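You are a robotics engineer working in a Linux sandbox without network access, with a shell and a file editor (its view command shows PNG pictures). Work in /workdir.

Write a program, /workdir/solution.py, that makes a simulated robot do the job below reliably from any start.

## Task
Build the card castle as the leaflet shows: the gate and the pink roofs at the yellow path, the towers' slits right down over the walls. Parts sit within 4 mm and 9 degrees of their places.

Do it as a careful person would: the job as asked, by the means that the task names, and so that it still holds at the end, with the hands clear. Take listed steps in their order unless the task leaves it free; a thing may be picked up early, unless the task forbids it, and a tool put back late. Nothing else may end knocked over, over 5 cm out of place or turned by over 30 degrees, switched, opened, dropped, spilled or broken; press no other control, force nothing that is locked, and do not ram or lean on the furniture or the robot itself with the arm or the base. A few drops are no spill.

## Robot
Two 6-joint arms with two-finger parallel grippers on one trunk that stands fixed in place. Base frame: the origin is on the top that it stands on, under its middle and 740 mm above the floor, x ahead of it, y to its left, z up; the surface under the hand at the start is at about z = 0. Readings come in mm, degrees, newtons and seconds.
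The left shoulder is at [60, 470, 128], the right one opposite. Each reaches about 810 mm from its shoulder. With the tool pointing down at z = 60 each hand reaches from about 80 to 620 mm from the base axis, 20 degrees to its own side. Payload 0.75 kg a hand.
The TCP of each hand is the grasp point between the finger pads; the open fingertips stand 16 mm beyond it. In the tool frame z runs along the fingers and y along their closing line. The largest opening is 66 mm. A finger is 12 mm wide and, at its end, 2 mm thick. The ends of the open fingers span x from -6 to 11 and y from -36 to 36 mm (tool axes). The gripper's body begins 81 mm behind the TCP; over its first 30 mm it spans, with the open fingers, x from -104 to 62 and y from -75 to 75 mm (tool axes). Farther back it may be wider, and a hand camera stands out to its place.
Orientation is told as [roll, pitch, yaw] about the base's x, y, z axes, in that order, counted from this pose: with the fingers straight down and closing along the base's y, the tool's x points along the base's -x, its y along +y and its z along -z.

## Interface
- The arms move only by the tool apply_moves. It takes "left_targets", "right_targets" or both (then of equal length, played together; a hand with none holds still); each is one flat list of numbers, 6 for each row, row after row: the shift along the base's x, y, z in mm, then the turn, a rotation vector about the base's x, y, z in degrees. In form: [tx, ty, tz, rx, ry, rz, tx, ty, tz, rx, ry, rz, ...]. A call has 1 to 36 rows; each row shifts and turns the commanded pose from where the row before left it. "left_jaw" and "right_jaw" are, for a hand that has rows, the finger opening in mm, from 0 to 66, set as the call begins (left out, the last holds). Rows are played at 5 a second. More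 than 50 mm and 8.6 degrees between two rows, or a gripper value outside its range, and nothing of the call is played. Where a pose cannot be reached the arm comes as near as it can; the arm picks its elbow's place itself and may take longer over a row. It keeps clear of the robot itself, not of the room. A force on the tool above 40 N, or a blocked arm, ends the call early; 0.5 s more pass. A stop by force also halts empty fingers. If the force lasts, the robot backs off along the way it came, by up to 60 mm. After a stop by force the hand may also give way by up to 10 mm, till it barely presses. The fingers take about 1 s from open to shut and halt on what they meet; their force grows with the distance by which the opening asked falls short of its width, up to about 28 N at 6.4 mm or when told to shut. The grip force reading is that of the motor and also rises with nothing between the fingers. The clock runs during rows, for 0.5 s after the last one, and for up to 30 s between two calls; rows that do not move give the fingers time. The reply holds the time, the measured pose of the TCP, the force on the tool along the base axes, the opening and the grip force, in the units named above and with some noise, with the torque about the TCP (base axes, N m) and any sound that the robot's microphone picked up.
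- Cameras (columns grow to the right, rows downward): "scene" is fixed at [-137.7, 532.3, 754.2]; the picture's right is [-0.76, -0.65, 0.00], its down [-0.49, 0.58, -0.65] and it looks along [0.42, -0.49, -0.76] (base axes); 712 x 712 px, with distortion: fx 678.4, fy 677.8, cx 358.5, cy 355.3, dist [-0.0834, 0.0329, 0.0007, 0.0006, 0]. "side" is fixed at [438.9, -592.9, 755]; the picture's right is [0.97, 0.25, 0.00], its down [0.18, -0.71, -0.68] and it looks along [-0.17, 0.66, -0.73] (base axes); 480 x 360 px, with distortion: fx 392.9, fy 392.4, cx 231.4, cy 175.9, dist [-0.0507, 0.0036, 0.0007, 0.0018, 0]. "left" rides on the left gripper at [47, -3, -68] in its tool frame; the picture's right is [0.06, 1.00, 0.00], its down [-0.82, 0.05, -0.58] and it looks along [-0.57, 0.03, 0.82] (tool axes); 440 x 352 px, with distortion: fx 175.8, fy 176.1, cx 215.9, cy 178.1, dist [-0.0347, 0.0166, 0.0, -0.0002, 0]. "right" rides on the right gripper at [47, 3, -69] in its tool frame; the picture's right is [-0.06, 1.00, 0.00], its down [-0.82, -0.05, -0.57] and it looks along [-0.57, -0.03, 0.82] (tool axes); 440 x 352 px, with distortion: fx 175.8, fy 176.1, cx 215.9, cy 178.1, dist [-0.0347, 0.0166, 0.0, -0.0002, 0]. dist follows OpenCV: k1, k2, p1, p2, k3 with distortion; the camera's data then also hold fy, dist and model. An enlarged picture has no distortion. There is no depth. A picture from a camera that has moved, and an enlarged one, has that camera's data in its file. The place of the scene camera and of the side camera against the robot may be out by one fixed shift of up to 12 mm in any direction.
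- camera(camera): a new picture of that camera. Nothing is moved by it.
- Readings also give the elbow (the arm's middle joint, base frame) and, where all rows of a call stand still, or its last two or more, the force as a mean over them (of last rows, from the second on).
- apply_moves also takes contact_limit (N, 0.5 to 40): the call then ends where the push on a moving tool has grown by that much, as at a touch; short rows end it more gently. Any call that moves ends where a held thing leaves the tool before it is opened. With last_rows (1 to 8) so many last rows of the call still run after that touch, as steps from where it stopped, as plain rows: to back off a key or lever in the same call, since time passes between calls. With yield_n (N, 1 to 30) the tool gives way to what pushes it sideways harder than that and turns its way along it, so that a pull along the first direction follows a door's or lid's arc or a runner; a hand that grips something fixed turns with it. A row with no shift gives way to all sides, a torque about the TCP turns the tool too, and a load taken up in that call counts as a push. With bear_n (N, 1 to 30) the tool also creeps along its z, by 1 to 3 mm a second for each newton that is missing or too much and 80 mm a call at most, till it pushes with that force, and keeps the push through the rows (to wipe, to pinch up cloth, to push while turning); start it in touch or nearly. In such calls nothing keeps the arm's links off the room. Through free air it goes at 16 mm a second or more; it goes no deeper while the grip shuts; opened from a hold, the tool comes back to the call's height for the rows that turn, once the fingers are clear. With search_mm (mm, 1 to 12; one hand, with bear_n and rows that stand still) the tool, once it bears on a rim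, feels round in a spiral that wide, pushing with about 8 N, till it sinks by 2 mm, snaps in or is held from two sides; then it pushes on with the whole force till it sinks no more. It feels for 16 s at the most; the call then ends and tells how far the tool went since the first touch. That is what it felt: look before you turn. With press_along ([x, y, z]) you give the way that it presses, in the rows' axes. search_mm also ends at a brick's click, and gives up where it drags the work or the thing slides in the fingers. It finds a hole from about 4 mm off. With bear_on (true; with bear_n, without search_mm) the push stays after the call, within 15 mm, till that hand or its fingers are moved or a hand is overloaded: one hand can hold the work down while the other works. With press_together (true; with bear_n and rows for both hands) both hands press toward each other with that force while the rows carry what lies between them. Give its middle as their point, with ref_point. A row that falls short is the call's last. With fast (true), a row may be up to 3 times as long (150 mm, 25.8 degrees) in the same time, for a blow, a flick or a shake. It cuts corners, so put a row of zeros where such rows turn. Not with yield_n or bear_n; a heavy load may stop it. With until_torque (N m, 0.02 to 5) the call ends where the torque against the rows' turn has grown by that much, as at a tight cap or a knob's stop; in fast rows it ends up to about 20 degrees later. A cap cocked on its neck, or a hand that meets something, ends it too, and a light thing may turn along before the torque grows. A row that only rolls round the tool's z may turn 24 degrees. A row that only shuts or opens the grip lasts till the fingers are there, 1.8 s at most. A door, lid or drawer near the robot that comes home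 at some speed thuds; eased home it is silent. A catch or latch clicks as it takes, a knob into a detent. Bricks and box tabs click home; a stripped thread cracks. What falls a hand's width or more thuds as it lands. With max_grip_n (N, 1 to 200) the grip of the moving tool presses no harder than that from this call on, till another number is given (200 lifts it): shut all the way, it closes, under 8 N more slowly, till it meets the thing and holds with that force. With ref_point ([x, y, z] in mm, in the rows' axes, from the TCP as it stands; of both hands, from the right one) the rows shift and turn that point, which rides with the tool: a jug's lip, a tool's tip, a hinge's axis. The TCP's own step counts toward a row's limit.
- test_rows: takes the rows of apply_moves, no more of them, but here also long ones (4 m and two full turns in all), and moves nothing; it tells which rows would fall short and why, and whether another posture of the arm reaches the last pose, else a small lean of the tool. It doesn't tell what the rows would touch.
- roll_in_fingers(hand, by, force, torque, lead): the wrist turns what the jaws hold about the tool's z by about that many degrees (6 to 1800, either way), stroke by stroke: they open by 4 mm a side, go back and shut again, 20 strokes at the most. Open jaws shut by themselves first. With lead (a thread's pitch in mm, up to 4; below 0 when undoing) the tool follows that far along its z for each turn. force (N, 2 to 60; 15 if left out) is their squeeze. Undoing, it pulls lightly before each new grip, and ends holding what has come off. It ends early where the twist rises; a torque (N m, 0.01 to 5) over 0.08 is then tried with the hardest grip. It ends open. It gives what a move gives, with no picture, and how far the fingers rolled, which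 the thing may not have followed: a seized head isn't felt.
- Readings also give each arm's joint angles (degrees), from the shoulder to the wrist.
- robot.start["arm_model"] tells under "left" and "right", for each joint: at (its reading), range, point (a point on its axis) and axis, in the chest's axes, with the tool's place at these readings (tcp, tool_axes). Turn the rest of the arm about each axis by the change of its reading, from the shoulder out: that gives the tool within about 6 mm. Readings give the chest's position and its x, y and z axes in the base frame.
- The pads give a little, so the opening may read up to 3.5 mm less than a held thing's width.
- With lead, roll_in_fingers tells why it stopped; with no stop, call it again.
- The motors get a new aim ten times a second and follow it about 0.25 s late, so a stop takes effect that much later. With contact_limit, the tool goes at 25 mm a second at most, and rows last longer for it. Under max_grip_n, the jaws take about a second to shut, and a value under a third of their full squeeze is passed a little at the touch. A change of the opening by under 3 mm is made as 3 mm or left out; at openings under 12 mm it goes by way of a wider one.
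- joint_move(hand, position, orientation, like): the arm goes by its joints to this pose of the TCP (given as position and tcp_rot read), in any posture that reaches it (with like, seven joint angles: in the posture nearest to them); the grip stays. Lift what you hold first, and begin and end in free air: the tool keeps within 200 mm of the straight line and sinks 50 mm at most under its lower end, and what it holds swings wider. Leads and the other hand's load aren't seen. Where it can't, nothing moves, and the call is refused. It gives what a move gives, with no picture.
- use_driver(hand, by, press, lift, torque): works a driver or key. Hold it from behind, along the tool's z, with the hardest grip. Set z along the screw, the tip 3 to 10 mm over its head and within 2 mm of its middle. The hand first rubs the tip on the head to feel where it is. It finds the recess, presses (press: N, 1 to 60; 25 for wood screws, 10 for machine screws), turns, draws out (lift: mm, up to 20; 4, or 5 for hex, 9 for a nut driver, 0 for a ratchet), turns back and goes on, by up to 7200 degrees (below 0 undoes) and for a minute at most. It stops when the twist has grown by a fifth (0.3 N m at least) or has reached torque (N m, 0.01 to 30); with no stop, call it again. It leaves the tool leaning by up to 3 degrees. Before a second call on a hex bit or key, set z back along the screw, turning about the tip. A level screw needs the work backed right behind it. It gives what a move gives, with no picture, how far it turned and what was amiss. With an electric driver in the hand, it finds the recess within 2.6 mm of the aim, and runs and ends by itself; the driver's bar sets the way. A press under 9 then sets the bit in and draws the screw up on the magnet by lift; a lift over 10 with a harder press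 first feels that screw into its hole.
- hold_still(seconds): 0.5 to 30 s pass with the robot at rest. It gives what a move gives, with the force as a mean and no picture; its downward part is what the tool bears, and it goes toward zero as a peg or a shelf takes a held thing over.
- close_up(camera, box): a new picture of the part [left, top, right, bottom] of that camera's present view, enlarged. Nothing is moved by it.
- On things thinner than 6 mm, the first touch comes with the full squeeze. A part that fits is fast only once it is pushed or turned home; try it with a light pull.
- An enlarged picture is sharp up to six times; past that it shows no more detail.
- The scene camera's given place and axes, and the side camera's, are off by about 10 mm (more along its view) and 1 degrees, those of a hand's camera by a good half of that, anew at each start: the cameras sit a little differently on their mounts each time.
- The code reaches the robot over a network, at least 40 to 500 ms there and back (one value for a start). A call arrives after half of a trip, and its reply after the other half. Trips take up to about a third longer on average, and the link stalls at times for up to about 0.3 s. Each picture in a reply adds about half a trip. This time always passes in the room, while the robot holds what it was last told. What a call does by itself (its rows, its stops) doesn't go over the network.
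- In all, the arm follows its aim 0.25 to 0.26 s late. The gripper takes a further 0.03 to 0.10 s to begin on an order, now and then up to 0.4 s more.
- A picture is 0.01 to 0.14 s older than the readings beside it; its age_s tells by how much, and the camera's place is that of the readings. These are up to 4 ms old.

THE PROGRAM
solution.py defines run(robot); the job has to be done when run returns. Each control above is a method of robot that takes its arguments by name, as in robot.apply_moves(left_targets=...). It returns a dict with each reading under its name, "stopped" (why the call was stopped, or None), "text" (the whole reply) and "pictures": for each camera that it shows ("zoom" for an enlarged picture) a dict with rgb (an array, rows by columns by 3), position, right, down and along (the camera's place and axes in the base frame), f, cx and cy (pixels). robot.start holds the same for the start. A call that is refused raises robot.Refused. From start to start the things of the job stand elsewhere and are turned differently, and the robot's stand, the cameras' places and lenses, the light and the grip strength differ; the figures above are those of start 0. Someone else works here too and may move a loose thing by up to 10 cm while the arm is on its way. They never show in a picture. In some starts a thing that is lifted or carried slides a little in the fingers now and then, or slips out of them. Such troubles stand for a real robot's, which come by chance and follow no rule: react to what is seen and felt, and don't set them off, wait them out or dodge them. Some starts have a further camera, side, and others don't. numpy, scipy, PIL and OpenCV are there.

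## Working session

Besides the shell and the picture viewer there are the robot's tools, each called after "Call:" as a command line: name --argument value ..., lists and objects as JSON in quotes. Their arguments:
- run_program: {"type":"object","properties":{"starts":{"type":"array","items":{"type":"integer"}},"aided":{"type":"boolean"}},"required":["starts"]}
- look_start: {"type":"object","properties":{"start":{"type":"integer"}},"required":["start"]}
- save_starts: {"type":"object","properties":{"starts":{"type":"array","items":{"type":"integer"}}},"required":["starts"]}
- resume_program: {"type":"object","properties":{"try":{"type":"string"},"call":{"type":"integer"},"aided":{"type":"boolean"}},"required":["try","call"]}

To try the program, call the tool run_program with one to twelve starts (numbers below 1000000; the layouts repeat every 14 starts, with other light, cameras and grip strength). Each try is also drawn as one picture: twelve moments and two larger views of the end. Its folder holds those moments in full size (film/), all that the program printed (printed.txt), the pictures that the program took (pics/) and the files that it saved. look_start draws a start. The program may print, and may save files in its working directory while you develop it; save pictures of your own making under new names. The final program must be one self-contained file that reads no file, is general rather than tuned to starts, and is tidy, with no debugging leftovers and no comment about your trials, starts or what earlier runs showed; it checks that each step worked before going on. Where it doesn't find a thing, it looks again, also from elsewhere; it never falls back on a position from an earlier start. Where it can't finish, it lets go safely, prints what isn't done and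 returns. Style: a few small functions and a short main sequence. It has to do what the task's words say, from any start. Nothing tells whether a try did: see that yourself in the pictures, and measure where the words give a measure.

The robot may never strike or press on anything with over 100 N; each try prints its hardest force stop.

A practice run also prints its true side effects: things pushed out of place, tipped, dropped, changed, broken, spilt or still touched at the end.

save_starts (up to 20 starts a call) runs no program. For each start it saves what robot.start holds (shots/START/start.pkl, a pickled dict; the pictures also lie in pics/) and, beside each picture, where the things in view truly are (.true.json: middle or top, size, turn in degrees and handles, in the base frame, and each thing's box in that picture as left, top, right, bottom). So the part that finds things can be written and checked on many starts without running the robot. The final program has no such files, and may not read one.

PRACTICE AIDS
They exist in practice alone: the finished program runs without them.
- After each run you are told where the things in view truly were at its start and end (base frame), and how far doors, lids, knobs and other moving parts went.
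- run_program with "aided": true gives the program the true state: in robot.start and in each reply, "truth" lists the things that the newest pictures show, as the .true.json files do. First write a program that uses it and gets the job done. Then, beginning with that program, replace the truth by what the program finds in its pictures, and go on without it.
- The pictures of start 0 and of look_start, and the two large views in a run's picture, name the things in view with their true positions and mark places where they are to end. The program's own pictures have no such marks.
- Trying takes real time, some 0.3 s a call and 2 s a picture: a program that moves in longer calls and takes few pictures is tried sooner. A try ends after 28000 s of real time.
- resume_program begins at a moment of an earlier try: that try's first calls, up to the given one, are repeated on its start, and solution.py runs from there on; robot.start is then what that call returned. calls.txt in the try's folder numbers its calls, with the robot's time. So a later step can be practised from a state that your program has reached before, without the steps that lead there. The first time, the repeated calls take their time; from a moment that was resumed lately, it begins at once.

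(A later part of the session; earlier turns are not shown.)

```bash
cd /workdir; cat src/a_geom.py src/b_vision.py src/c_models.py
```

```text
import contextlib
import itertools

import cv2
import numpy as np
from scipy.ndimage import gaussian_filter, map_coordinates
from scipy.optimize import least_squares
from scipy.spatial import ConvexHull, cKDTree
from scipy.spatial.transform import Rotation

# ---------------------------------------------------------------- geometry (mm, degrees)

X, Y, Z = np.eye(3)


def unit(v):
    return v / np.maximum(np.linalg.norm(v, axis=-1, keepdims=True), 1e-9)


def frame(turn=(0, 0, 0), at=(0, 0, 0)):
    """A 4 x 4 pose from a rotation (matrix or rotation vector) and a place."""
    T = np.eye(4)
    T[:3, :3] = turn if np.ndim(turn) == 2 else cv2.Rodrigues(np.radians(np.asarray(turn, float)))[0]
    T[:3, 3] = at
    return T


def inv(T):
    return np.linalg.inv(T)


def apply(T, points):
    return np.asarray(points, float) @ T[:3, :3].T + T[:3, 3]


def shifted(T, by):
    return frame(at=by) @ T


def gap(A, B):
    """The shift and the rotation vector that take pose A to pose B."""
    turn = Rotation.from_matrix(B[:3, :3] @ A[:3, :3].T).as_rotvec(degrees=True)
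    return np.r_[B[:3, 3] - A[:3, 3], turn]


def nudged(T, step):
    return frame(frame(step[3:])[:3, :3] @ T[:3, :3], T[:3, 3] + step[:3])


def angle(a, b):
    return np.degrees(np.arccos(np.clip(unit(a) @ unit(b), -1, 1)))


def heading(v):
    return np.degrees(np.arctan2(v[1], v[0]))


def wrap(a):
    return (a + 180) % 360 - 180


def grid(*axes):
    return np.stack(np.meshgrid(*axes, indexing="ij"), -1).reshape(-1, len(axes)).astype(float)


# ---------------------------------------------------------------- pictures and colours

# Each paint is a stretch in the plane of log(red / green), log(blue / green), with a spread.
PAINTS = {
    "green": ((-0.25, -0.17), (-0.42, -0.32), 0.08),
    "wood": ((0.13, -0.20), (0.28, -0.48), 0.08),
    "yellow": ((0.14, -0.55), (0.25, -1.00), 0.08),
    "white": ((0.03, -0.01), (0.08, -0.08), 0.045),
    "rim": ((0.01, -0.02), (0.10, -0.06), 0.07),
    "table": ((0.00, 0.03), (-0.02, 0.08), 0.03),
    "lilac": ((0.13, 0.04), (0.13, 0.15), 0.05),
    "pale": ((0.04, 0.04), (0.07, 0.15), 0.035),
    "grey": ((-0.03, -0.06), (0.04, 0.12), 0.07),
    "purple": ((0.15, 0.38), (0.42, 0.90), 0.10),
    "pink": ((0.50, 0.26), (0.95, 0.48), 0.11),
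    "blue": ((-0.38, 0.22), (-0.75, 0.38), 0.11),
    "hole": ((0.05, -0.10), (0.30, -0.50), 0.12),
    "black": ((0.00, 0.00), (0.03, 0.00), 0.12),
}
NAMES = list(PAINTS)


def likeness(colour, paint):
    """How much like the paint (0 to 1) colours of [log brightness, two tints] are."""
    start, end, spread = PAINTS[paint]
    way = np.subtract(end, start, dtype=np.float32)
    off = colour[..., 1:] - np.float32(start)
    off = off - np.clip(off @ way / (way @ way), 0, 1)[..., None] * way
    light = colour[..., 0]
    glare = np.clip((light - 5.2) / 0.25, 0, 1)  # it washes tints out
    fitting = np.clip((4.45 - light if paint in ("hole", "black") else light - 3.6) / 0.4, 0, 1)
    fitting = fitting * {"table": 1 - glare, "pale": glare}.get(paint, 1)
    spread = spread + 0.04 * glare * (paint not in ("lilac", "pale"))
    return np.exp(-(off ** 2).sum(-1) / (2 * spread ** 2)) * fitting


class View:
    """A picture, its lens, and the camera's pose."""

    def __init__(self, picture, pose=None, cast=(0, 0)):
        rgb = cv2.GaussianBlur(picture["rgb"].astype(np.float32), (0, 0), 0.6) + 8
        log = np.log(rgb)
        self.colour = np.dstack([np.log(rgb.mean(2)), log[..., 0] - log[..., 1] - cast[0],
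                                 log[..., 2] - log[..., 1] - cast[1]]).astype(np.float32)
        self.size = np.array(rgb.shape[1::-1])
        self.focal = np.array([picture["f"], picture.get("fy", picture["f"])])
        self.centre = np.array([picture["cx"], picture["cy"]])
        self.dist = np.array(picture.get("dist", np.zeros(5)), float)
        axes = np.array([picture["right"], picture["down"], picture["along"]]).T
        self.pose = frame(Rotation.from_matrix(axes).as_matrix(), picture["position"]) if pose is None else pose
        self.hand = []
        self.picture = picture  # dev

    @property
    def eye(self):
        return self.pose[:3, 3]

    def move(self, change):
        self.pose, self.hand = change @ self.pose, [(solids, change @ pose) for solids, pose in self.hand]

    def project(self, points):
        local = (points - self.eye) @ self.pose[:3, :3]
        flat = np.clip(local[..., :2] / np.maximum(local[..., 2:], 1e-3), -2, 2)
        x, y = flat[..., 0], flat[..., 1]
        k1, k2, p1, p2, _ = self.dist
        rr = x * x + y * y
        swell = 1 + rr * (k1 + rr * k2)
        bent = np.stack([x * swell + 2 * p1 * x * y + p2 * (rr + 2 * x * x),
                         y * swell + 2 * p2 * x * y + p1 * (rr + 2 * y * y)], -1)
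        return bent * self.focal + self.centre

    def rays(self, pixels):
        flat = ((pixels - self.centre) / self.focal).reshape(-1, 1, 2)
        flat = cv2.undistortPoints(flat, np.eye(3), self.dist).reshape(-1, 2)
        return unit(np.c_[flat, np.ones(len(flat))] @ self.pose[:3, :3].T)

    def holds(self, pixels, margin=2):
        return ((pixels > margin) & (pixels < self.size - 1 - margin)).all(-1)

    def sample(self, pixels, image=None):
        image = self.colour if image is None else image
        flat = pixels.astype(np.float32).reshape(-1, 2)
        flat = np.r_[flat, np.zeros((-len(flat) % 1024, 2), np.float32)].reshape(-1, 1024, 2)
        got = cv2.remap(image, flat, None, cv2.INTER_LINEAR, borderMode=cv2.BORDER_REPLICATE)
        return got.reshape(-1, *image.shape[2:])[:pixels.size // 2].reshape(pixels.shape[:-1] + image.shape[2:])


# ---------------------------------------------------------------- models made of convex solids

class Solid:
    """The convex hull of some corners in one paint, with points strung along its edges."""

    def __init__(self, paint, corners, traced=True, spacing=3.0):
        corners = np.asarray(corners, float)
        hull = ConvexHull(corners)
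        self.paint, self.corners = NAMES.index(paint), corners[hull.vertices]
        self.planes = np.unique(hull.equations.round(5), axis=0)
        self.middle = self.corners.mean(0)
        self.radius = np.linalg.norm(self.corners - self.middle, axis=1).max()
        edges = []
        for face, others in enumerate(hull.neighbors if traced else []):
            for k, other in enumerate(others):
                normals = hull.equations[[face, other], :3]
                if face < other and normals[0] @ normals[1] < 0.99999:
                    a, b = corners[np.delete(hull.simplices[face], k)]
                    length = np.linalg.norm(b - a)
                    count = int(np.ceil(length / spacing)) if length > 0.6 else 0
                    edges += [[a + (b - a) * (i + 0.5) / count, (b - a) / length, *normals] for i in range(count)]
        self.edges = np.array(edges).reshape(-1, 4, 3)

    def depth(self, eye, rays):
        """How far each ray from the eye runs before it enters the solid."""
        slope = rays @ self.planes[:, :3].T
        cross = -(self.planes[:, :3] @ eye + self.planes[:, 3]) / np.where(slope == 0, 1e-12, slope)
        enter = np.where(slope < 0, cross, 0).max(1)
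        return np.where(enter < np.where(slope >= 0, cross, np.inf).min(1), enter, np.inf)


def outside(planes, points):
    """About how far points lie outside a convex shape; below zero inside it."""
    return (points @ planes[:, :3].T + planes[:, 3]).max(-1)


def cast_rays(scene, eye, rays):
    """The solid that each ray meets first in a scene of (solids, pose): its number and its paint."""
    nearest, number, paint = np.full(len(rays), np.inf), np.full(len(rays), -1), np.full(len(rays), -1)
    count = 0
    for solids, pose in scene:
        local_eye, local_rays = (eye - pose[:3, 3]) @ pose[:3, :3], rays @ pose[:3, :3]
        middles = np.array([solid.middle for solid in solids]) - local_eye
        spare = (middles ** 2).sum(1) - [solid.radius ** 2 for solid in solids]
        passing = (middles @ local_rays.T) ** 2 > spare[:, None]
        for k in np.flatnonzero(passing.any(1)):
            near = np.flatnonzero(passing[k])
            depth = solids[k].depth(local_eye, local_rays[near])
            hit = near[depth < nearest[near]]
            nearest[hit], number[hit], paint[hit] = depth[depth < nearest[near]], count + k, solids[k].paint
        count += len(solids)
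    return number, paint


def outline(view, solids, pose, others=()):
    """The model's visible outline points: place, outward direction in the picture, paint inside and outside."""
    eye, rows, owners = apply(inv(pose), view.eye), [], []
    for number, solid in enumerate(solids):
        facing = np.einsum("ijk,ik->ij", solid.edges[:, 2:], eye - solid.edges[:, 0])
        rows.append(solid.edges[facing[:, 0] * facing[:, 1] < 0])
        owners += [number] * len(rows[-1])
    rows, owners = np.concatenate(rows), np.array(owners, int)
    points = apply(pose, rows[:, 0])
    pixels = view.project(points)
    along = unit(view.project(apply(pose, rows[:, 0] + 0.1 * rows[:, 1])) - pixels)
    out = along[:, ::-1] * [1, -1]
    bulge = view.project(apply(pose, rows[:, 0] + 0.1 * unit(rows[:, 2] + rows[:, 3]))) - pixels
    out *= np.sign((bulge * out).sum(1))[:, None]
    keep = np.flatnonzero(view.holds(pixels, 4))
    keep = keep[np.unique((pixels[keep] // 2.5) @ [1, 1000], return_index=True)[1]]
    if not len(keep):
        return rows[keep, 0], out[keep], owners[keep], owners[keep]
    scene = [(solids, pose), *others, *view.hand]
    rays = view.rays(np.r_[pixels[keep] - 1.2 * out[keep], pixels[keep] + 1.5 * out[keep]])
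    number, paint = (a.reshape(2, -1) for a in cast_rays(scene, view.eye, rays))
    seen = (number[0] == owners[keep]) & (paint[0] != paint[1]) & (paint[1] != NAMES.index("black"))
    return rows[keep[seen], 0], out[keep[seen]], paint[0, seen], paint[1, seen]


def edge_offsets(view, pixels, out, inside, outside, reach):
    """Across each outline point, the best few colour steps: their offsets in pixels and their merits."""
    steps = np.arange(-reach - 3, reach + 3.1, 0.5)
    lines = pixels[:, None] + steps[None, :, None] * out[:, None]
    side = (out[:, ::-1] * [1, -1])[:, None]
    colour = sum(view.sample(lines + k * side) for k in (-1, 0, 1)) / 3
    own, next_to = np.zeros(colour.shape[:2]), np.full(colour.shape[:2], 1.0)
    for paint in set(inside) | set(outside[outside >= 0]):
        for like, lines_of in ((own, inside == paint), (next_to, outside == paint)):
            like[lines_of] = likeness(colour[lines_of], NAMES[paint])
            if NAMES[paint] == "lilac":  # strong light bleaches it, and green light off the base turns it grey
                like[lines_of] = np.max([like[lines_of], likeness(colour[lines_of], "pale"),
                                         0.55 * likeness(colour[lines_of], "grey")], axis=0)
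            if NAMES[paint] == "hole":  # light may fall into it
                light = colour[lines_of, :, 0]
                like[lines_of] = np.maximum(like[lines_of], np.clip(2 * (light.max(1)[:, None] - light) - 0.2, 0, 0.7))
    linear = np.exp(colour[..., :1] + np.dstack([colour[..., 1], 0 * colour[..., 1], colour[..., 2]])
                    - colour[..., 1:].sum(-1, keepdims=True) / 3)
    rise = np.linalg.norm(linear[:, 7:-5] - linear[:, 5:-7], axis=-1)
    step = np.linalg.norm((colour[:, 9:-3] - colour[:, 3:-9]) * [1, 2.5, 2.5], axis=-1)
    before, after = np.maximum(own[:, :-12], own[:, 2:-10]), np.minimum(own[:, 12:], own[:, 10:-2])
    beyond = np.maximum(next_to[:, 12:], next_to[:, 10:-2])
    merit = np.clip(step / 0.3 - 0.15, 0, 1) * before * (1 - 0.75 * after) * (0.4 + 0.6 * beyond)
    merit *= view.holds(lines[:, 6:-6], 1)
    low, top, high = rise[:, :-2], rise[:, 1:-1], rise[:, 2:]
    merit = merit[:, 1:-1] * ((top >= low) & (top > high))
    place = steps[7:-7] + 0.25 * np.clip((high - low) / np.maximum(2 * top - low - high, 1e-6), -1, 1)
    best = np.argsort(-merit, axis=1)[:, :3]
    return np.take_along_axis(place, best, 1), np.take_along_axis(merit, best, 1)


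class Fit:
    """A fitted pose, the share of its outline that was found, their number and how firmly they fix it."""

    def __init__(self, pose, share=0.0, count=0, firmness=np.zeros((6, 6))):
        self.pose, self.share, self.count, self.firmness = pose, share, count, firmness

    def merit(self):
        return self.count * self.share


def pixel_rates(view, points, out, origin):
    """How far outline points move outward in the picture for each mm and degree that the model moves."""
    moved = view.project(points[:, None] + 0.01 * np.eye(3)) - view.project(points)[:, None]
    shift = np.einsum("ijk,ik->ij", moved, out) / 0.01
    return np.c_[shift, np.radians(np.cross(points - origin, shift))]


def fit_model(views, solids, guess, doubt, others=(), reaches=(8, 4, 3), start=None):
    """Move a model onto its edges in the pictures; doubt is the guess's spread in mm and degrees."""
    prior = np.diag(1 / np.square(doubt, dtype=float)) if np.ndim(doubt) == 1 else doubt
    pose, result = guess if start is None else start, Fit(guess)
    for reach in reaches:
        marks = []
        for view in views:
            points, out, inside, outside = outline(view, solids, pose, others)
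            if len(points):
                pixels = view.project(apply(pose, points))
                offsets, merits = edge_offsets(view, pixels, out, inside, outside, reach)
                marks.append((view, points, out, offsets + (pixels * out).sum(1)[:, None], merits))
        if not marks:
            return Fit(guess)
        merits = np.concatenate([m[4] for m in marks])
        for width in np.geomspace(reach * 0.7, max(0.6, reach * 0.2), 6):
            misses = np.concatenate([found - (view.project(apply(pose, points)) * out).sum(1)[:, None]
                                     for view, points, out, found, _ in marks])
            rates = np.concatenate([pixel_rates(view, apply(pose, points), out, pose[:3, 3])
                                    for view, points, out, _, _ in marks])
            weights = merits / (1 + (misses / width) ** 2) ** 2
            best = np.arange(len(misses)), weights.argmax(1)
            trust = weights[best] * 0.3 / max(1, width) ** 2
            firmness = rates.T @ (rates * trust[:, None])
            pull = rates.T @ (trust * misses[best]) + prior @ gap(pose, guess)
            pose = nudged(pose, np.linalg.solve(firmness + prior, pull))
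        good = (np.abs(misses[best]) < 1.2) & (merits[best] > 0.15)
        result = Fit(pose, good.mean(), good.sum(), firmness)
    return result


# ---------------------------------------------------------------- the shapes of the kit and of the fingers

FLOOR, PITCH = 12.0, 65.0  # the base plate's top; how far slots and discs lie from its middle
WALL_SHOULDER, WALL_TOP = 55.0, 64.0
TOWER_RADIUS, TOWER_BORE, TOWER_TOP, SLIT_TOP = 22.0, 20.5, 95.0, 56.3
BOARD, RACK_PITCH = 6.0, 45.0  # the boards' top; how far apart the walls stand in their rack
ROOF_RADIUS, ROOF_PLUG, ROOF_TOP = 26.0, 8.2, 65.0


def rings(*levels, count=32):
    """The corners of circles round z, each given as radius and height."""
    turn = np.linspace(0, 2 * np.pi, count, endpoint=False)
    return np.concatenate([np.c_[r * np.cos(turn), r * np.sin(turn), np.full(count, z)] for r, z in levels])


def slot_model(top):
    """The corners of the two rails between which a wall stands, along x."""
    rail = [(2.3, 0), (7.05, 0), (7.05, top), (3.6, top), (2.3, top - 1.3)]
    return np.array([[(x, side * y, z) for x in (-34, 34) for y, z in rail] for side in (-1, 1)])


def base_model():
    """The base, with its path toward -y."""
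    film = [FLOOR, FLOOR + 0.05]
    path = [(side * x, y, z) for side in (-1, 1) for x, y in ((24, -99.6), (18, -70)) for z in film]
    solids = [Solid("green", grid([-99.6, 99.6], [-99.6, 99.6], [0, FLOOR]), spacing=4),
              Solid("white", grid([-60, 60], [-60, 60], film), spacing=4), Solid("yellow", path, traced=False)]
    disc = rings((19.6, 0), (19.6, 3.7), (17.1, 6.2)) + [PITCH, PITCH, FLOOR]
    rails = slot_model(8.2) + [0, PITCH, FLOOR]
    return solids + [Solid("wood", apply(frame(90 * k * Z), shape)) for k in range(4) for shape in (disc, *rails)]


def wall_model():
    """A wall standing along x: its two printed faces, the card between them and the card's top edges."""
    steps = [-53, -38.5, -27.5, -16.5, -5.5, 5.5, 16.5, 27.5, 38.5, 53]
    tops = [(span, WALL_TOP if k % 2 else WALL_SHOULDER) for k, span in enumerate(zip(steps, steps[1:]))]
    blocks = [((-53, 53), (6.3, WALL_SHOULDER)), ((-44.6, 44.6), (0, 6.3))]
    blocks += [(span, (WALL_SHOULDER, top)) for span, top in tops[1::2]]
    return ([Solid("lilac", grid(span, [y - 0.02, y + 0.02], heights), spacing=2)
             for span, heights in blocks for y in (-1.5, 1.5)]
            + [Solid("rim", grid(span, [-1.48, 1.48], [top, top + 0.04]), spacing=2) for span, top in tops]
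            + [Solid("rim", grid(span, [-1.48, 1.48], heights), traced=False) for span, heights in blocks])


def tower_model():
    """A standing tower with its slits toward +x and +y and its windows opposite."""
    def patch(paint, turn, corners):
        slope = max(y for y, _ in corners) / 2 / TOWER_RADIUS
        return [Solid(paint, apply(frame(turn * Z), [(TOWER_RADIUS + lift - slope * y, side * y, z) for y, z in corners
                                                     for lift in (0.2, 0.22)]), spacing=2) for side in (-1, 1)]

    solids = [Solid("white", rings((TOWER_RADIUS, 0), (TOWER_RADIUS, TOWER_TOP), count=48), spacing=2)]
    for paint, r, half in (("wood", TOWER_RADIUS, 0.03), ("hole", TOWER_BORE, 0.06)):
        solids += [Solid(paint, rings((r, z - half), (r, z + half), count=48), spacing=2) for z in (0, TOWER_TOP)]
    for turn in (0, 90):
        solids += patch("hole", turn, [(0, 8), (2.1, 8), (2.1, SLIT_TOP), (0, SLIT_TOP)])
        solids += patch("hole", turn, [(0, 0), (4.5, 0), (2.1, 8), (0, 8)])
    for sill in (28.4, 62.6):
        arch = [(6.8 * np.cos(t), sill + 14.7 + 6.25 * np.sin(t)) for t in np.linspace(0, np.pi / 2, 5)]
        solids += patch("purple", 225, [(0, sill), (6.8, sill)] + arch)
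    return solids


def roof_model(paint):
    """A standing roof: its cone, the gold band and the plug under it."""
    return [Solid(paint, rings((ROOF_RADIUS, ROOF_PLUG), (ROOF_RADIUS, 19.7), (1.2, ROOF_TOP), count=48), spacing=2),
            Solid("yellow", rings((ROOF_RADIUS + 0.1, 16.2), (ROOF_RADIUS + 0.1, 19.7), count=48), spacing=2),
            Solid("wood", rings((17, 0), (19.6, 2.6), (19.6, ROOF_PLUG)))]


def finger_model(opening, grown=0.0):
    """Both fingers in the tool frame, as far back as a hand camera sees them."""
    cuts = [(16 + grown, -1.6, 8.5, -0.08, 1.5), (-24, -15.9, 16.3, 3.9, 19.8), (-70, -30, 32, 3, 26)]
    fingers = []
    for side in (-1, 1):
        corners = [[(x, side * (opening / 2 + y), z) for x in (low - grown, high + grown)
                    for y in (inner - grown, outer + grown)] for z, low, high, inner, outer in cuts]
        fingers += [Solid("black", corners[0] + corners[1], spacing=1.2),
                    Solid("black", corners[1] + corners[2], traced=False)]
    return fingers


def skin(solids, spacing=3.0):
    """Points all over the surface of some solids."""
    points = []
    for solid in solids:
        for triangle in solid.corners[ConvexHull(solid.corners).simplices]:
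            sides = np.linalg.norm(triangle - np.roll(triangle, 1, 0), axis=1)
            a, b, c = np.roll(triangle, -sides.argmin(), 0)
            counts = (np.array([sides.max(), sides.min()]) / spacing * 1.5).astype(int) + 2
            far, across = grid(np.linspace(0, 1, counts[0]), np.linspace(0, 1, counts[1])).T[..., None]
            points.append(b + far * (a + across * (c - a) - b))
    points = np.concatenate(points)
    return points[np.unique(np.round(points / spacing) @ [1, 1e3, 1e6], return_index=True)[1]]


def hand_balls(opening):
    """Balls (x, y, z, radius) that cover the hand in the tool frame; those round its body have room to spare."""
    balls = [(x, y, -94, 23) for x in (-6, 14) for y in range(-60, 61, 15)]
    balls += [(35, 0, -86, 14), (53, 0, -82, 21), (-55, 0, -122, 24), (-5, 0, -125, 38), (0, 0, -160, 38),
              (0, 0, -200, 44)] + [(-85, y, z, 28) for y in (-8, 8) for z in (-114, -124)]
    for back in (1, 5, 10, 17, 26, 38, 52, 68, 85):
        radius, half = min(0.75 + 0.19 * back, 12), min(5 + 0.36 * back, 30)
        balls += [(3.5 + x * (half - radius), side * (opening / 2 + min(0.75 + 0.28 * back, 14)), 16 - back, radius)
                  for x in (-1, 0, 1) for side in (-1, 1)]
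    return np.array(balls, float)


BASE, RACK = base_model(), [Solid("wood", rail) for rail in slot_model(14)]
LEAFLET = [Solid("white", grid([0, 3], [-210, 210], [0, 265]) @ [X, Y, Z + 0.505 * X], spacing=8)]
```

```bash
cd /workdir; cat src/d_arm.py src/e_calib.py
```

```text
# ---------------------------------------------------------------- the arms

UPPER_ARM, BEND, FOREARM, HAND = 305.9, 11.24, 300.0, 199.8
TOOL_DOWN = np.diag([-1.0, 1, -1])
JOINT_ENDS = np.array([[-76.5, -103, 3, -174.5, 0, -174.5], [174, 69.5, 177, 174.5, 125.5, 174.5]])  # of the left arm
WORKING_RANGES = np.array([[-76, -90, 28, -150, 15, -173], [64, 68, 160, 150, 124, 173]])
SAG = np.array([0, -0.4, -0.45, 0, 0, 0])  # how far a joint at rest is aimed beyond its reading


def spin(axis, degrees):
    """Rotation matrices about x (0), y (1) or z (2)."""
    cos, sin = np.cos(np.radians(degrees)), np.sin(np.radians(degrees))
    a, b = (axis + 1) % 3, (axis + 2) % 3
    R = np.zeros(np.shape(degrees) + (3, 3))
    R[..., axis, axis], R[..., a, a], R[..., b, b], R[..., b, a], R[..., a, b] = 1, cos, cos, sin, -sin
    return R


def shoulder(side):
    return np.array([60.0, 470.0 * side, 128.0])


def tool_pose(side, joints):
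    """The tool's pose for joint angles (any number of sets)."""
    q = np.moveaxis(np.asarray(joints, float), -1, 0)
    waist = spin(2, q[0])
    forearm = waist @ spin(1, q[1] + q[2])
    T = np.tile(np.eye(4), q.shape[1:] + (1, 1))
    T[..., :3, :3] = forearm @ spin(2, q[3]) @ spin(1, q[4]) @ spin(2, q[5])
    T[..., :3, 3] = (shoulder(side) + UPPER_ARM * (waist @ spin(1, q[1] + BEND))[..., 2]
                     + FOREARM * forearm[..., 2] + HAND * T[..., :3, 2])
    return T


def joint_angles(side, T):
    """The joint angles for tool poses (any number); out of reach, the arm is stretched toward them."""
    x, y, z = np.moveaxis(T[..., :3, 3] - HAND * T[..., :3, 2] - shoulder(side), -1, 0)
    reach = np.sqrt(x * x + y * y + z * z)
    waist, slope = np.degrees(np.arctan2(y, x)), np.degrees(np.arctan2(np.hypot(x, y), z))
    upper, lower = (np.degrees(np.arccos(np.clip((a * a + reach ** 2 - b * b) / (2 * a * reach), -1, 1)))
                    for a, b in ((UPPER_ARM, FOREARM), (FOREARM, UPPER_ARM)))
    W = np.swapaxes(spin(2, waist) @ spin(1, slope + lower), -1, -2) @ T[..., :3, :3]
    wrist = np.degrees([np.arctan2(W[..., 1, 2], W[..., 0, 2]), np.arccos(np.clip(W[..., 2, 2], -1, 1)),
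                        np.arctan2(W[..., 2, 1], -W[..., 2, 0])])
    return np.stack([waist, slope - upper - BEND, upper + lower + BEND, *wrist], -1)


def friction(joints):
    """By how many degrees each joint trails its aim; at the shoulder that grows with the reach."""
    reach = UPPER_ARM * np.sin(np.radians(joints[1] + BEND)) + FOREARM * np.sin(np.radians(joints[1] + joints[2]))
    return np.array([0.14, max(0.32, 0.0017 * reach), 0.32, 0.13, 0.14, 0.13])


def pointing(at, turn, lean):
    """A tool pose with the fingers down, leant about their closing line and turned about z."""
    return frame(spin(2, turn) @ spin(1, lean) @ TOOL_DOWN, at)


class Trouble(Exception):
    """Something isn't as planned, so the table has to be looked at afresh."""


class Arm:
    """One arm with its hand camera. Poses are true ones: the readings with the joints' offsets added."""

    def __init__(self, robot, name):
        self.robot, self.name, self.side = robot, name, 1 if name == "left" else -1
        self.offsets, self.cast, self.mirror = np.zeros(6), np.zeros(2), np.array([self.side, 1, 1, 1, 1, 1])
        self.clear = None  # where its pictures show past the fingers
        self.part = self.held = self.width = None  # what it holds, with its pose in the hand and its width there
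        self.note(robot.start)
        self.camera = View(robot.start["pictures"][name])
        self.told_mount = self.mount = inv(self.read) @ self.camera.pose
        self.lens_places = []  # where each picture was told to be from, against the reading before it
        self.start_over(robot.start)

    def start_over(self, reply):
        """Have the motors aimed at the pose that a reply reads; a stop does that by itself."""
        self.told, self.sag = self.read, SAG
        if not reply.get("stopped"):
            with contextlib.suppress(self.robot.Refused):
                self.note(self.robot.joint_move(hand=self.name, position=reply[self.name + "_position"],
                                                orientation=reply[self.name + "_tcp_rot"],
                                                like=reply[self.name + "_joint angles"]))

    def note(self, reply):
        turn = Rotation.from_euler("xyz", reply[self.name + "_tcp_rot"], degrees=True).as_matrix()
        self.read = frame(turn @ TOOL_DOWN, reply[self.name + "_position"])
        self.opening = reply[self.name + "_gripper_width"]
        self.load = reply[self.name + "_force"][2]  # how hard the hand is held up
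        self.grip = reply[self.name + "_grip_force"]  # dev

    def note_picture(self, view):
        """Take the reading from a picture's place: the arm may have settled since its last reply."""
        self.lens_places.append((np.c_[self.read[:3, :3], np.eye(3)], view.eye - self.read[:3, 3]))
        on_tool, bias = np.linalg.lstsq(*map(np.concatenate, zip(*self.lens_places)), rcond=1e-3)[0].reshape(2, 3)
        self.read = shifted(view.pose, -bias) @ inv(frame(self.told_mount[:3, :3], on_tool))

    @property
    def joints(self):
        return joint_angles(self.side, self.read) + self.offsets

    @property
    def pose(self):
        return tool_pose(self.side, self.joints)

    def stance(self, x, y, z, turn, lean):
        """A tool pose as given for the left arm, mirrored for the right one."""
        return pointing([x, y * self.side, z], turn * self.side, lean)

    def leeway(self, poses):
        """By how many degrees the joints stay within their ranges at these poses."""
        q = (joint_angles(self.side, poses) - self.offsets) * self.mirror
        return np.minimum(q - WORKING_RANGES[0], WORKING_RANGES[1] - q).min(-1)

    def play(self, aims, jaw=None, **options):
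        """Play rows that take the motors' aim through these joint angles."""
        rows = []
        for aim in aims:
            start = joint_angles(self.side, self.told)
            way = tool_pose(self.side, np.linspace(start, aim, 9))
            size = max(row_size(a, b) for a, b in zip(way, way[1:]))
            for T in tool_pose(self.side, np.linspace(start, aim, int(8 * size) + 2)[1:]):
                rows.append(gap(self.told, T))
                self.told = T
        if jaw is not None:
            options[self.name + "_jaw"] = float(jaw)
        for first in range(0, len(rows), 36):
            options[self.name + "_targets"] = np.ravel(rows[first:first + 36]).tolist()
            reply = self.robot.apply_moves(**options)
            self.note(reply)
            if reply["stopped"] or "out of reach" in reply["text"]:
                self.start_over(reply)
                raise Trouble(reply["stopped"] or "out of reach")

    def follow(self, path, **options):
        """Move through joint angles, leading each joint by its friction in the way that it goes."""
        path = np.asarray(path)
        steps = np.diff(np.r_[[self.joints], path], axis=0)
        slack = joint_angles(self.side, self.told) + self.offsets - self.joints
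        aims = []
        for joints, step in zip(path, steps):
            eager = np.clip(np.abs(step) / (0.25 * friction(joints)), 0, 1)
            slack = slack + eager * (self.sag + np.sign(step) * friction(joints) - slack)
            aims.append(np.clip((joints - self.offsets + slack) * self.mirror, *JOINT_ENDS) * self.mirror)
        before = self.joints
        self.play(aims, **options)
        slack, lag, moved = aims[-1] + self.offsets - self.joints, friction(self.joints), self.joints - before
        steady = (np.abs(moved) > 0.1) & (steps * np.sign(moved) > -0.02).all(0)
        self.sag = np.clip(self.sag + steady * (slack - np.sign(moved) * lag - self.sag) / 2, slack - lag, slack + lag)

    def glide(self, goal, pace=12.0, **options):
        """Move the tool in a straight line, by pace mm a row."""
        start = self.pose
        step = gap(start, goal)
        count = int(max(np.linalg.norm(step[:3]), 4 * np.linalg.norm(step[3:])) / pace) + 1
        poses = np.array([nudged(start, step * (k + 1) / count) for k in range(count)])
        self.follow(joint_angles(self.side, poses), **options)

    def swing(self, goal, **options):
        """Move to a pose by the joints' shortest way."""
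        self.follow([joint_angles(self.side, goal)] * 2, **options)

    def reaches(self, goal):
        """Whether the hand can come down to a pose without meeting the robot itself."""
        descent = joint_angles(self.side, np.array([shifted(goal, height * Z) for height in (70, 50, 30, 10, -2)]))
        approach = np.linspace(joint_angles(self.side, self.told), descent[0] - self.offsets, 12)
        way = tool_pose(self.side, np.r_[approach, descent[1:] - self.offsets])
        rows = [gap(a, b) for a, b in zip(way, way[1:])]
        reply = self.robot.test_rows(**{self.name + "_targets": np.ravel(rows).tolist()})
        return not any(f" {row} (" in reply["text"] for row in range(12, 16))  # the last of those that fall short

    def set_jaw(self, opening, rows=5, **options):
        self.play([joint_angles(self.side, self.told)] * rows, jaw=opening, **options)

    def sight(self, pose):
        """The hand camera's lens at a pose of the tool."""
        self.camera.pose = pose @ self.mount
        return self.camera

    def look(self, at=None, span=None):
        """A picture of the hand camera; with a point and a span in mm, an enlarged one of that spot."""
        if at is None:
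            picture = self.robot.camera(camera=self.name)["pictures"][self.name]
        else:
            whole = self.sight(self.pose)
            half = whole.size / whole.size[1] * whole.focal * span / 2 / np.linalg.norm(at - whole.eye)
            half = np.clip(half, whole.size / 12, whole.size / 2 - 1)
            middle = np.clip(whole.project(at), half, whole.size - 1 - half)
            box = np.r_[middle - half, middle + half].round().astype(int).tolist()
            picture = self.robot.close_up(camera=self.name, box=box)["pictures"]["zoom"]
        view = View(picture, cast=self.cast)
        self.note_picture(view)
        view.arm, view.joints, view.close = self, joint_angles(self.side, self.read), at is not None
        view.pose, view.hand = self.pose @ self.mount, [(finger_model(self.opening, 0.8), self.pose)]
        return view


def row_size(A, B):
    """The step between two poses as a share of what one row may do."""
    step = gap(A, B)
    return max(np.linalg.norm(step[:3]) / 42, np.linalg.norm(step[3:]) / 7.5)


# ---------------------------------------------------------------- finding out where cameras and hands truly are

def calibrate_camera(arm):
    """Find the hand camera's place on the gripper from the outline of the fingertips; whether they were seen."""
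    view, fingers = arm.look(apply(arm.pose, [0, 0, 12]), 110), finger_model(arm.opening)
    view.pose, view.hand = arm.told_mount, []
    view.colour[..., 1:] = 0
    light = view.colour[..., 0].copy()
    points, out = outline(view, fingers, np.eye(4))[:2]
    shifts = grid(np.arange(-18, 19, 1.5), np.arange(-15, 16, 1.5), np.arange(-27, 28, 1.5))
    pixels = view.project(points + shifts[:, None])
    contrast = np.clip(view.sample(pixels + 5 * out, light) - view.sample(pixels - 5 * out, light), -0.6, 0.6)
    fit = max((fit_model([view], fingers, np.eye(4), [5, 5, 5, 0.5, 0.5, 0.5], reaches=(10, 6, 4, 3),
                         start=frame(at=shift)) for shift in shifts[np.argsort(-contrast.sum(1))[:6]]),
              key=lambda fit: fit.count)
    log("fingers", arm.name, gap(np.eye(4), fit.pose), fit.share, fit.count)
    if fit.share > 0.8:
        arm.mount = inv(fit.pose) @ arm.told_mount
    return fit.share > 0.8


def calibrate_colours(arm, views):
    """Take the colour cast out of the arm's pictures, going by the table's grey, and see what its fingers hide."""
    colours = np.concatenate([view.colour[:150:4, ::4].reshape(-1, 3) for view in views])
    tints = colours[colours[:, 0] > 4.3, 1:]
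    usual = np.median(tints, axis=0)
    for radius in (0.15, 0.1, 0.06, 0.04, 0.04, 0.04):
        usual = tints[np.linalg.norm(tints - usual, axis=1) < radius].mean(0)
    arm.cast = np.clip(usual - np.mean(PAINTS["table"][:2], axis=0), -0.16, 0.16)
    for view in views:
        view.colour[..., 1:] -= arm.cast
    bright = np.percentile([view.colour[1:-1, 1:-1, 0] for view in views], 85, axis=0) > 4.55
    arm.clear = cv2.erode(np.pad(bright.astype(np.float32), 1), np.ones((7, 7)))


def find_base(view):
    """The base as one picture shows it, turned by some multiple of 90 degrees; None if it isn't seen."""
    cells = grid(np.arange(-40, 481, 4), np.arange(-320, 321, 4), [FLOOR])
    pixels = view.project(cells)
    green = view.sample(pixels, likeness(view.colour, "green")) * view.holds(pixels)
    green, best = green.reshape(131, 161).astype(np.float32), (0.0, None)
    square = grid(np.arange(-140, 141, 4), np.arange(-140, 141, 4), [0])
    for turn in range(0, 90, 3):
        ring = np.abs(square @ spin(2, turn)).max(1).reshape(71, 71)
        pattern = np.select([ring < 50, ring < 86, ring < 99, ring < 112], [-0.5, 0.3, 1, -0.8]).astype(np.float32)
        _, score, _, (column, row) = cv2.minMaxLoc(cv2.filter2D(green, -1, pattern, borderType=cv2.BORDER_CONSTANT))
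        if score > best[0]:
            best = score, frame(turn * Z, cells[row * 161 + column] * [1, 1, 0])
    if best[0] < 200:
        return None
    fit = fit_model([view], BASE, best[1], [30, 30, 30, 8, 8, 8], reaches=(14, 10, 6, 4, 3))
    return fit if fit.share > 0.5 and fit.count > 120 else None


def calibrate_arms(arms, views):
    """Find the joints' offsets with which all pictures agree on one base, and return the base's pose."""
    seen = [(view, fit) for view in views for fit in [find_base(view)] if fit]
    if len(seen) < 6:
        raise Trouble("the base isn't seen")
    first = min((fit.pose for _, fit in seen), key=lambda T: sum(np.abs(T - f.pose).sum() for _, f in seen))
    first = frame(heading(first[:, 0]) * Z, first[:3, 3] * [1, 1, 0])
    marks = []
    for view, fit in seen:
        quarters = np.round(wrap(heading(first[:, 0]) - heading(fit.pose[:, 0])) / 90)
        spread = 4 * np.linalg.inv(fit.firmness + 1e-4 * np.eye(6)) + np.diag([0.3, 0.3, 0.3, 0.1, 0.1, 0.1]) ** 2
        marks.append((view, fit.pose @ frame(90 * quarters * Z), np.linalg.cholesky(np.linalg.inv(spread)).T))
    mounts = [arm.mount for arm in arms]
    doubt = np.r_[[3] * 6 + [0.5] * 3 + [0.4] * 3, [3] * 6 + [0.5] * 3 + [0.4] * 3, 99, 99, 0.5, 99]

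    def misfit(values):
        base = nudged(first, np.r_[values[24:27], 0, 0, values[27]])
        for arm, mount, own in zip(arms, mounts, values[:24].reshape(2, 12)):
            arm.offsets, arm.mount = own[:6], frame(own[9:], own[6:9]) @ mount
        misses = [weight @ gap(found, view.pose @ inv(camera_pose(view)) @ base) for view, found, weight in marks]
        return np.r_[np.concatenate(misses), values / doubt], base

    values = least_squares(lambda values: misfit(values)[0], np.zeros(28), loss="soft_l1", max_nfev=25).x
    values = least_squares(lambda values: misfit(values)[0], values, loss="cauchy", f_scale=2, max_nfev=8).x
    misses, base = misfit(values)
    log("calibration", len(views), len(seen), values.round(1), np.abs(misses[:-28]).reshape(-1, 6).max(1).round(1))
    for view in views:
        view.pose = camera_pose(view)
        view.hand = [(view.hand[0][0], view.pose @ inv(view.arm.mount))]
    return path_first(base, views)


def camera_pose(view):
    return tool_pose(view.arm.side, view.joints + view.arm.offsets) @ view.arm.mount


def path_first(base, views):
    """The base's pose with -y toward its yellow path."""
    path = grid([-12, 0, 12], [-92, -85, -78], [FLOOR])
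    turned = [base @ frame(90 * k * Z) for k in range(4)]
    return max(turned, key=lambda T: sum(likeness(v.sample(v.project(apply(T, path))), "yellow").sum() for v in views))
```

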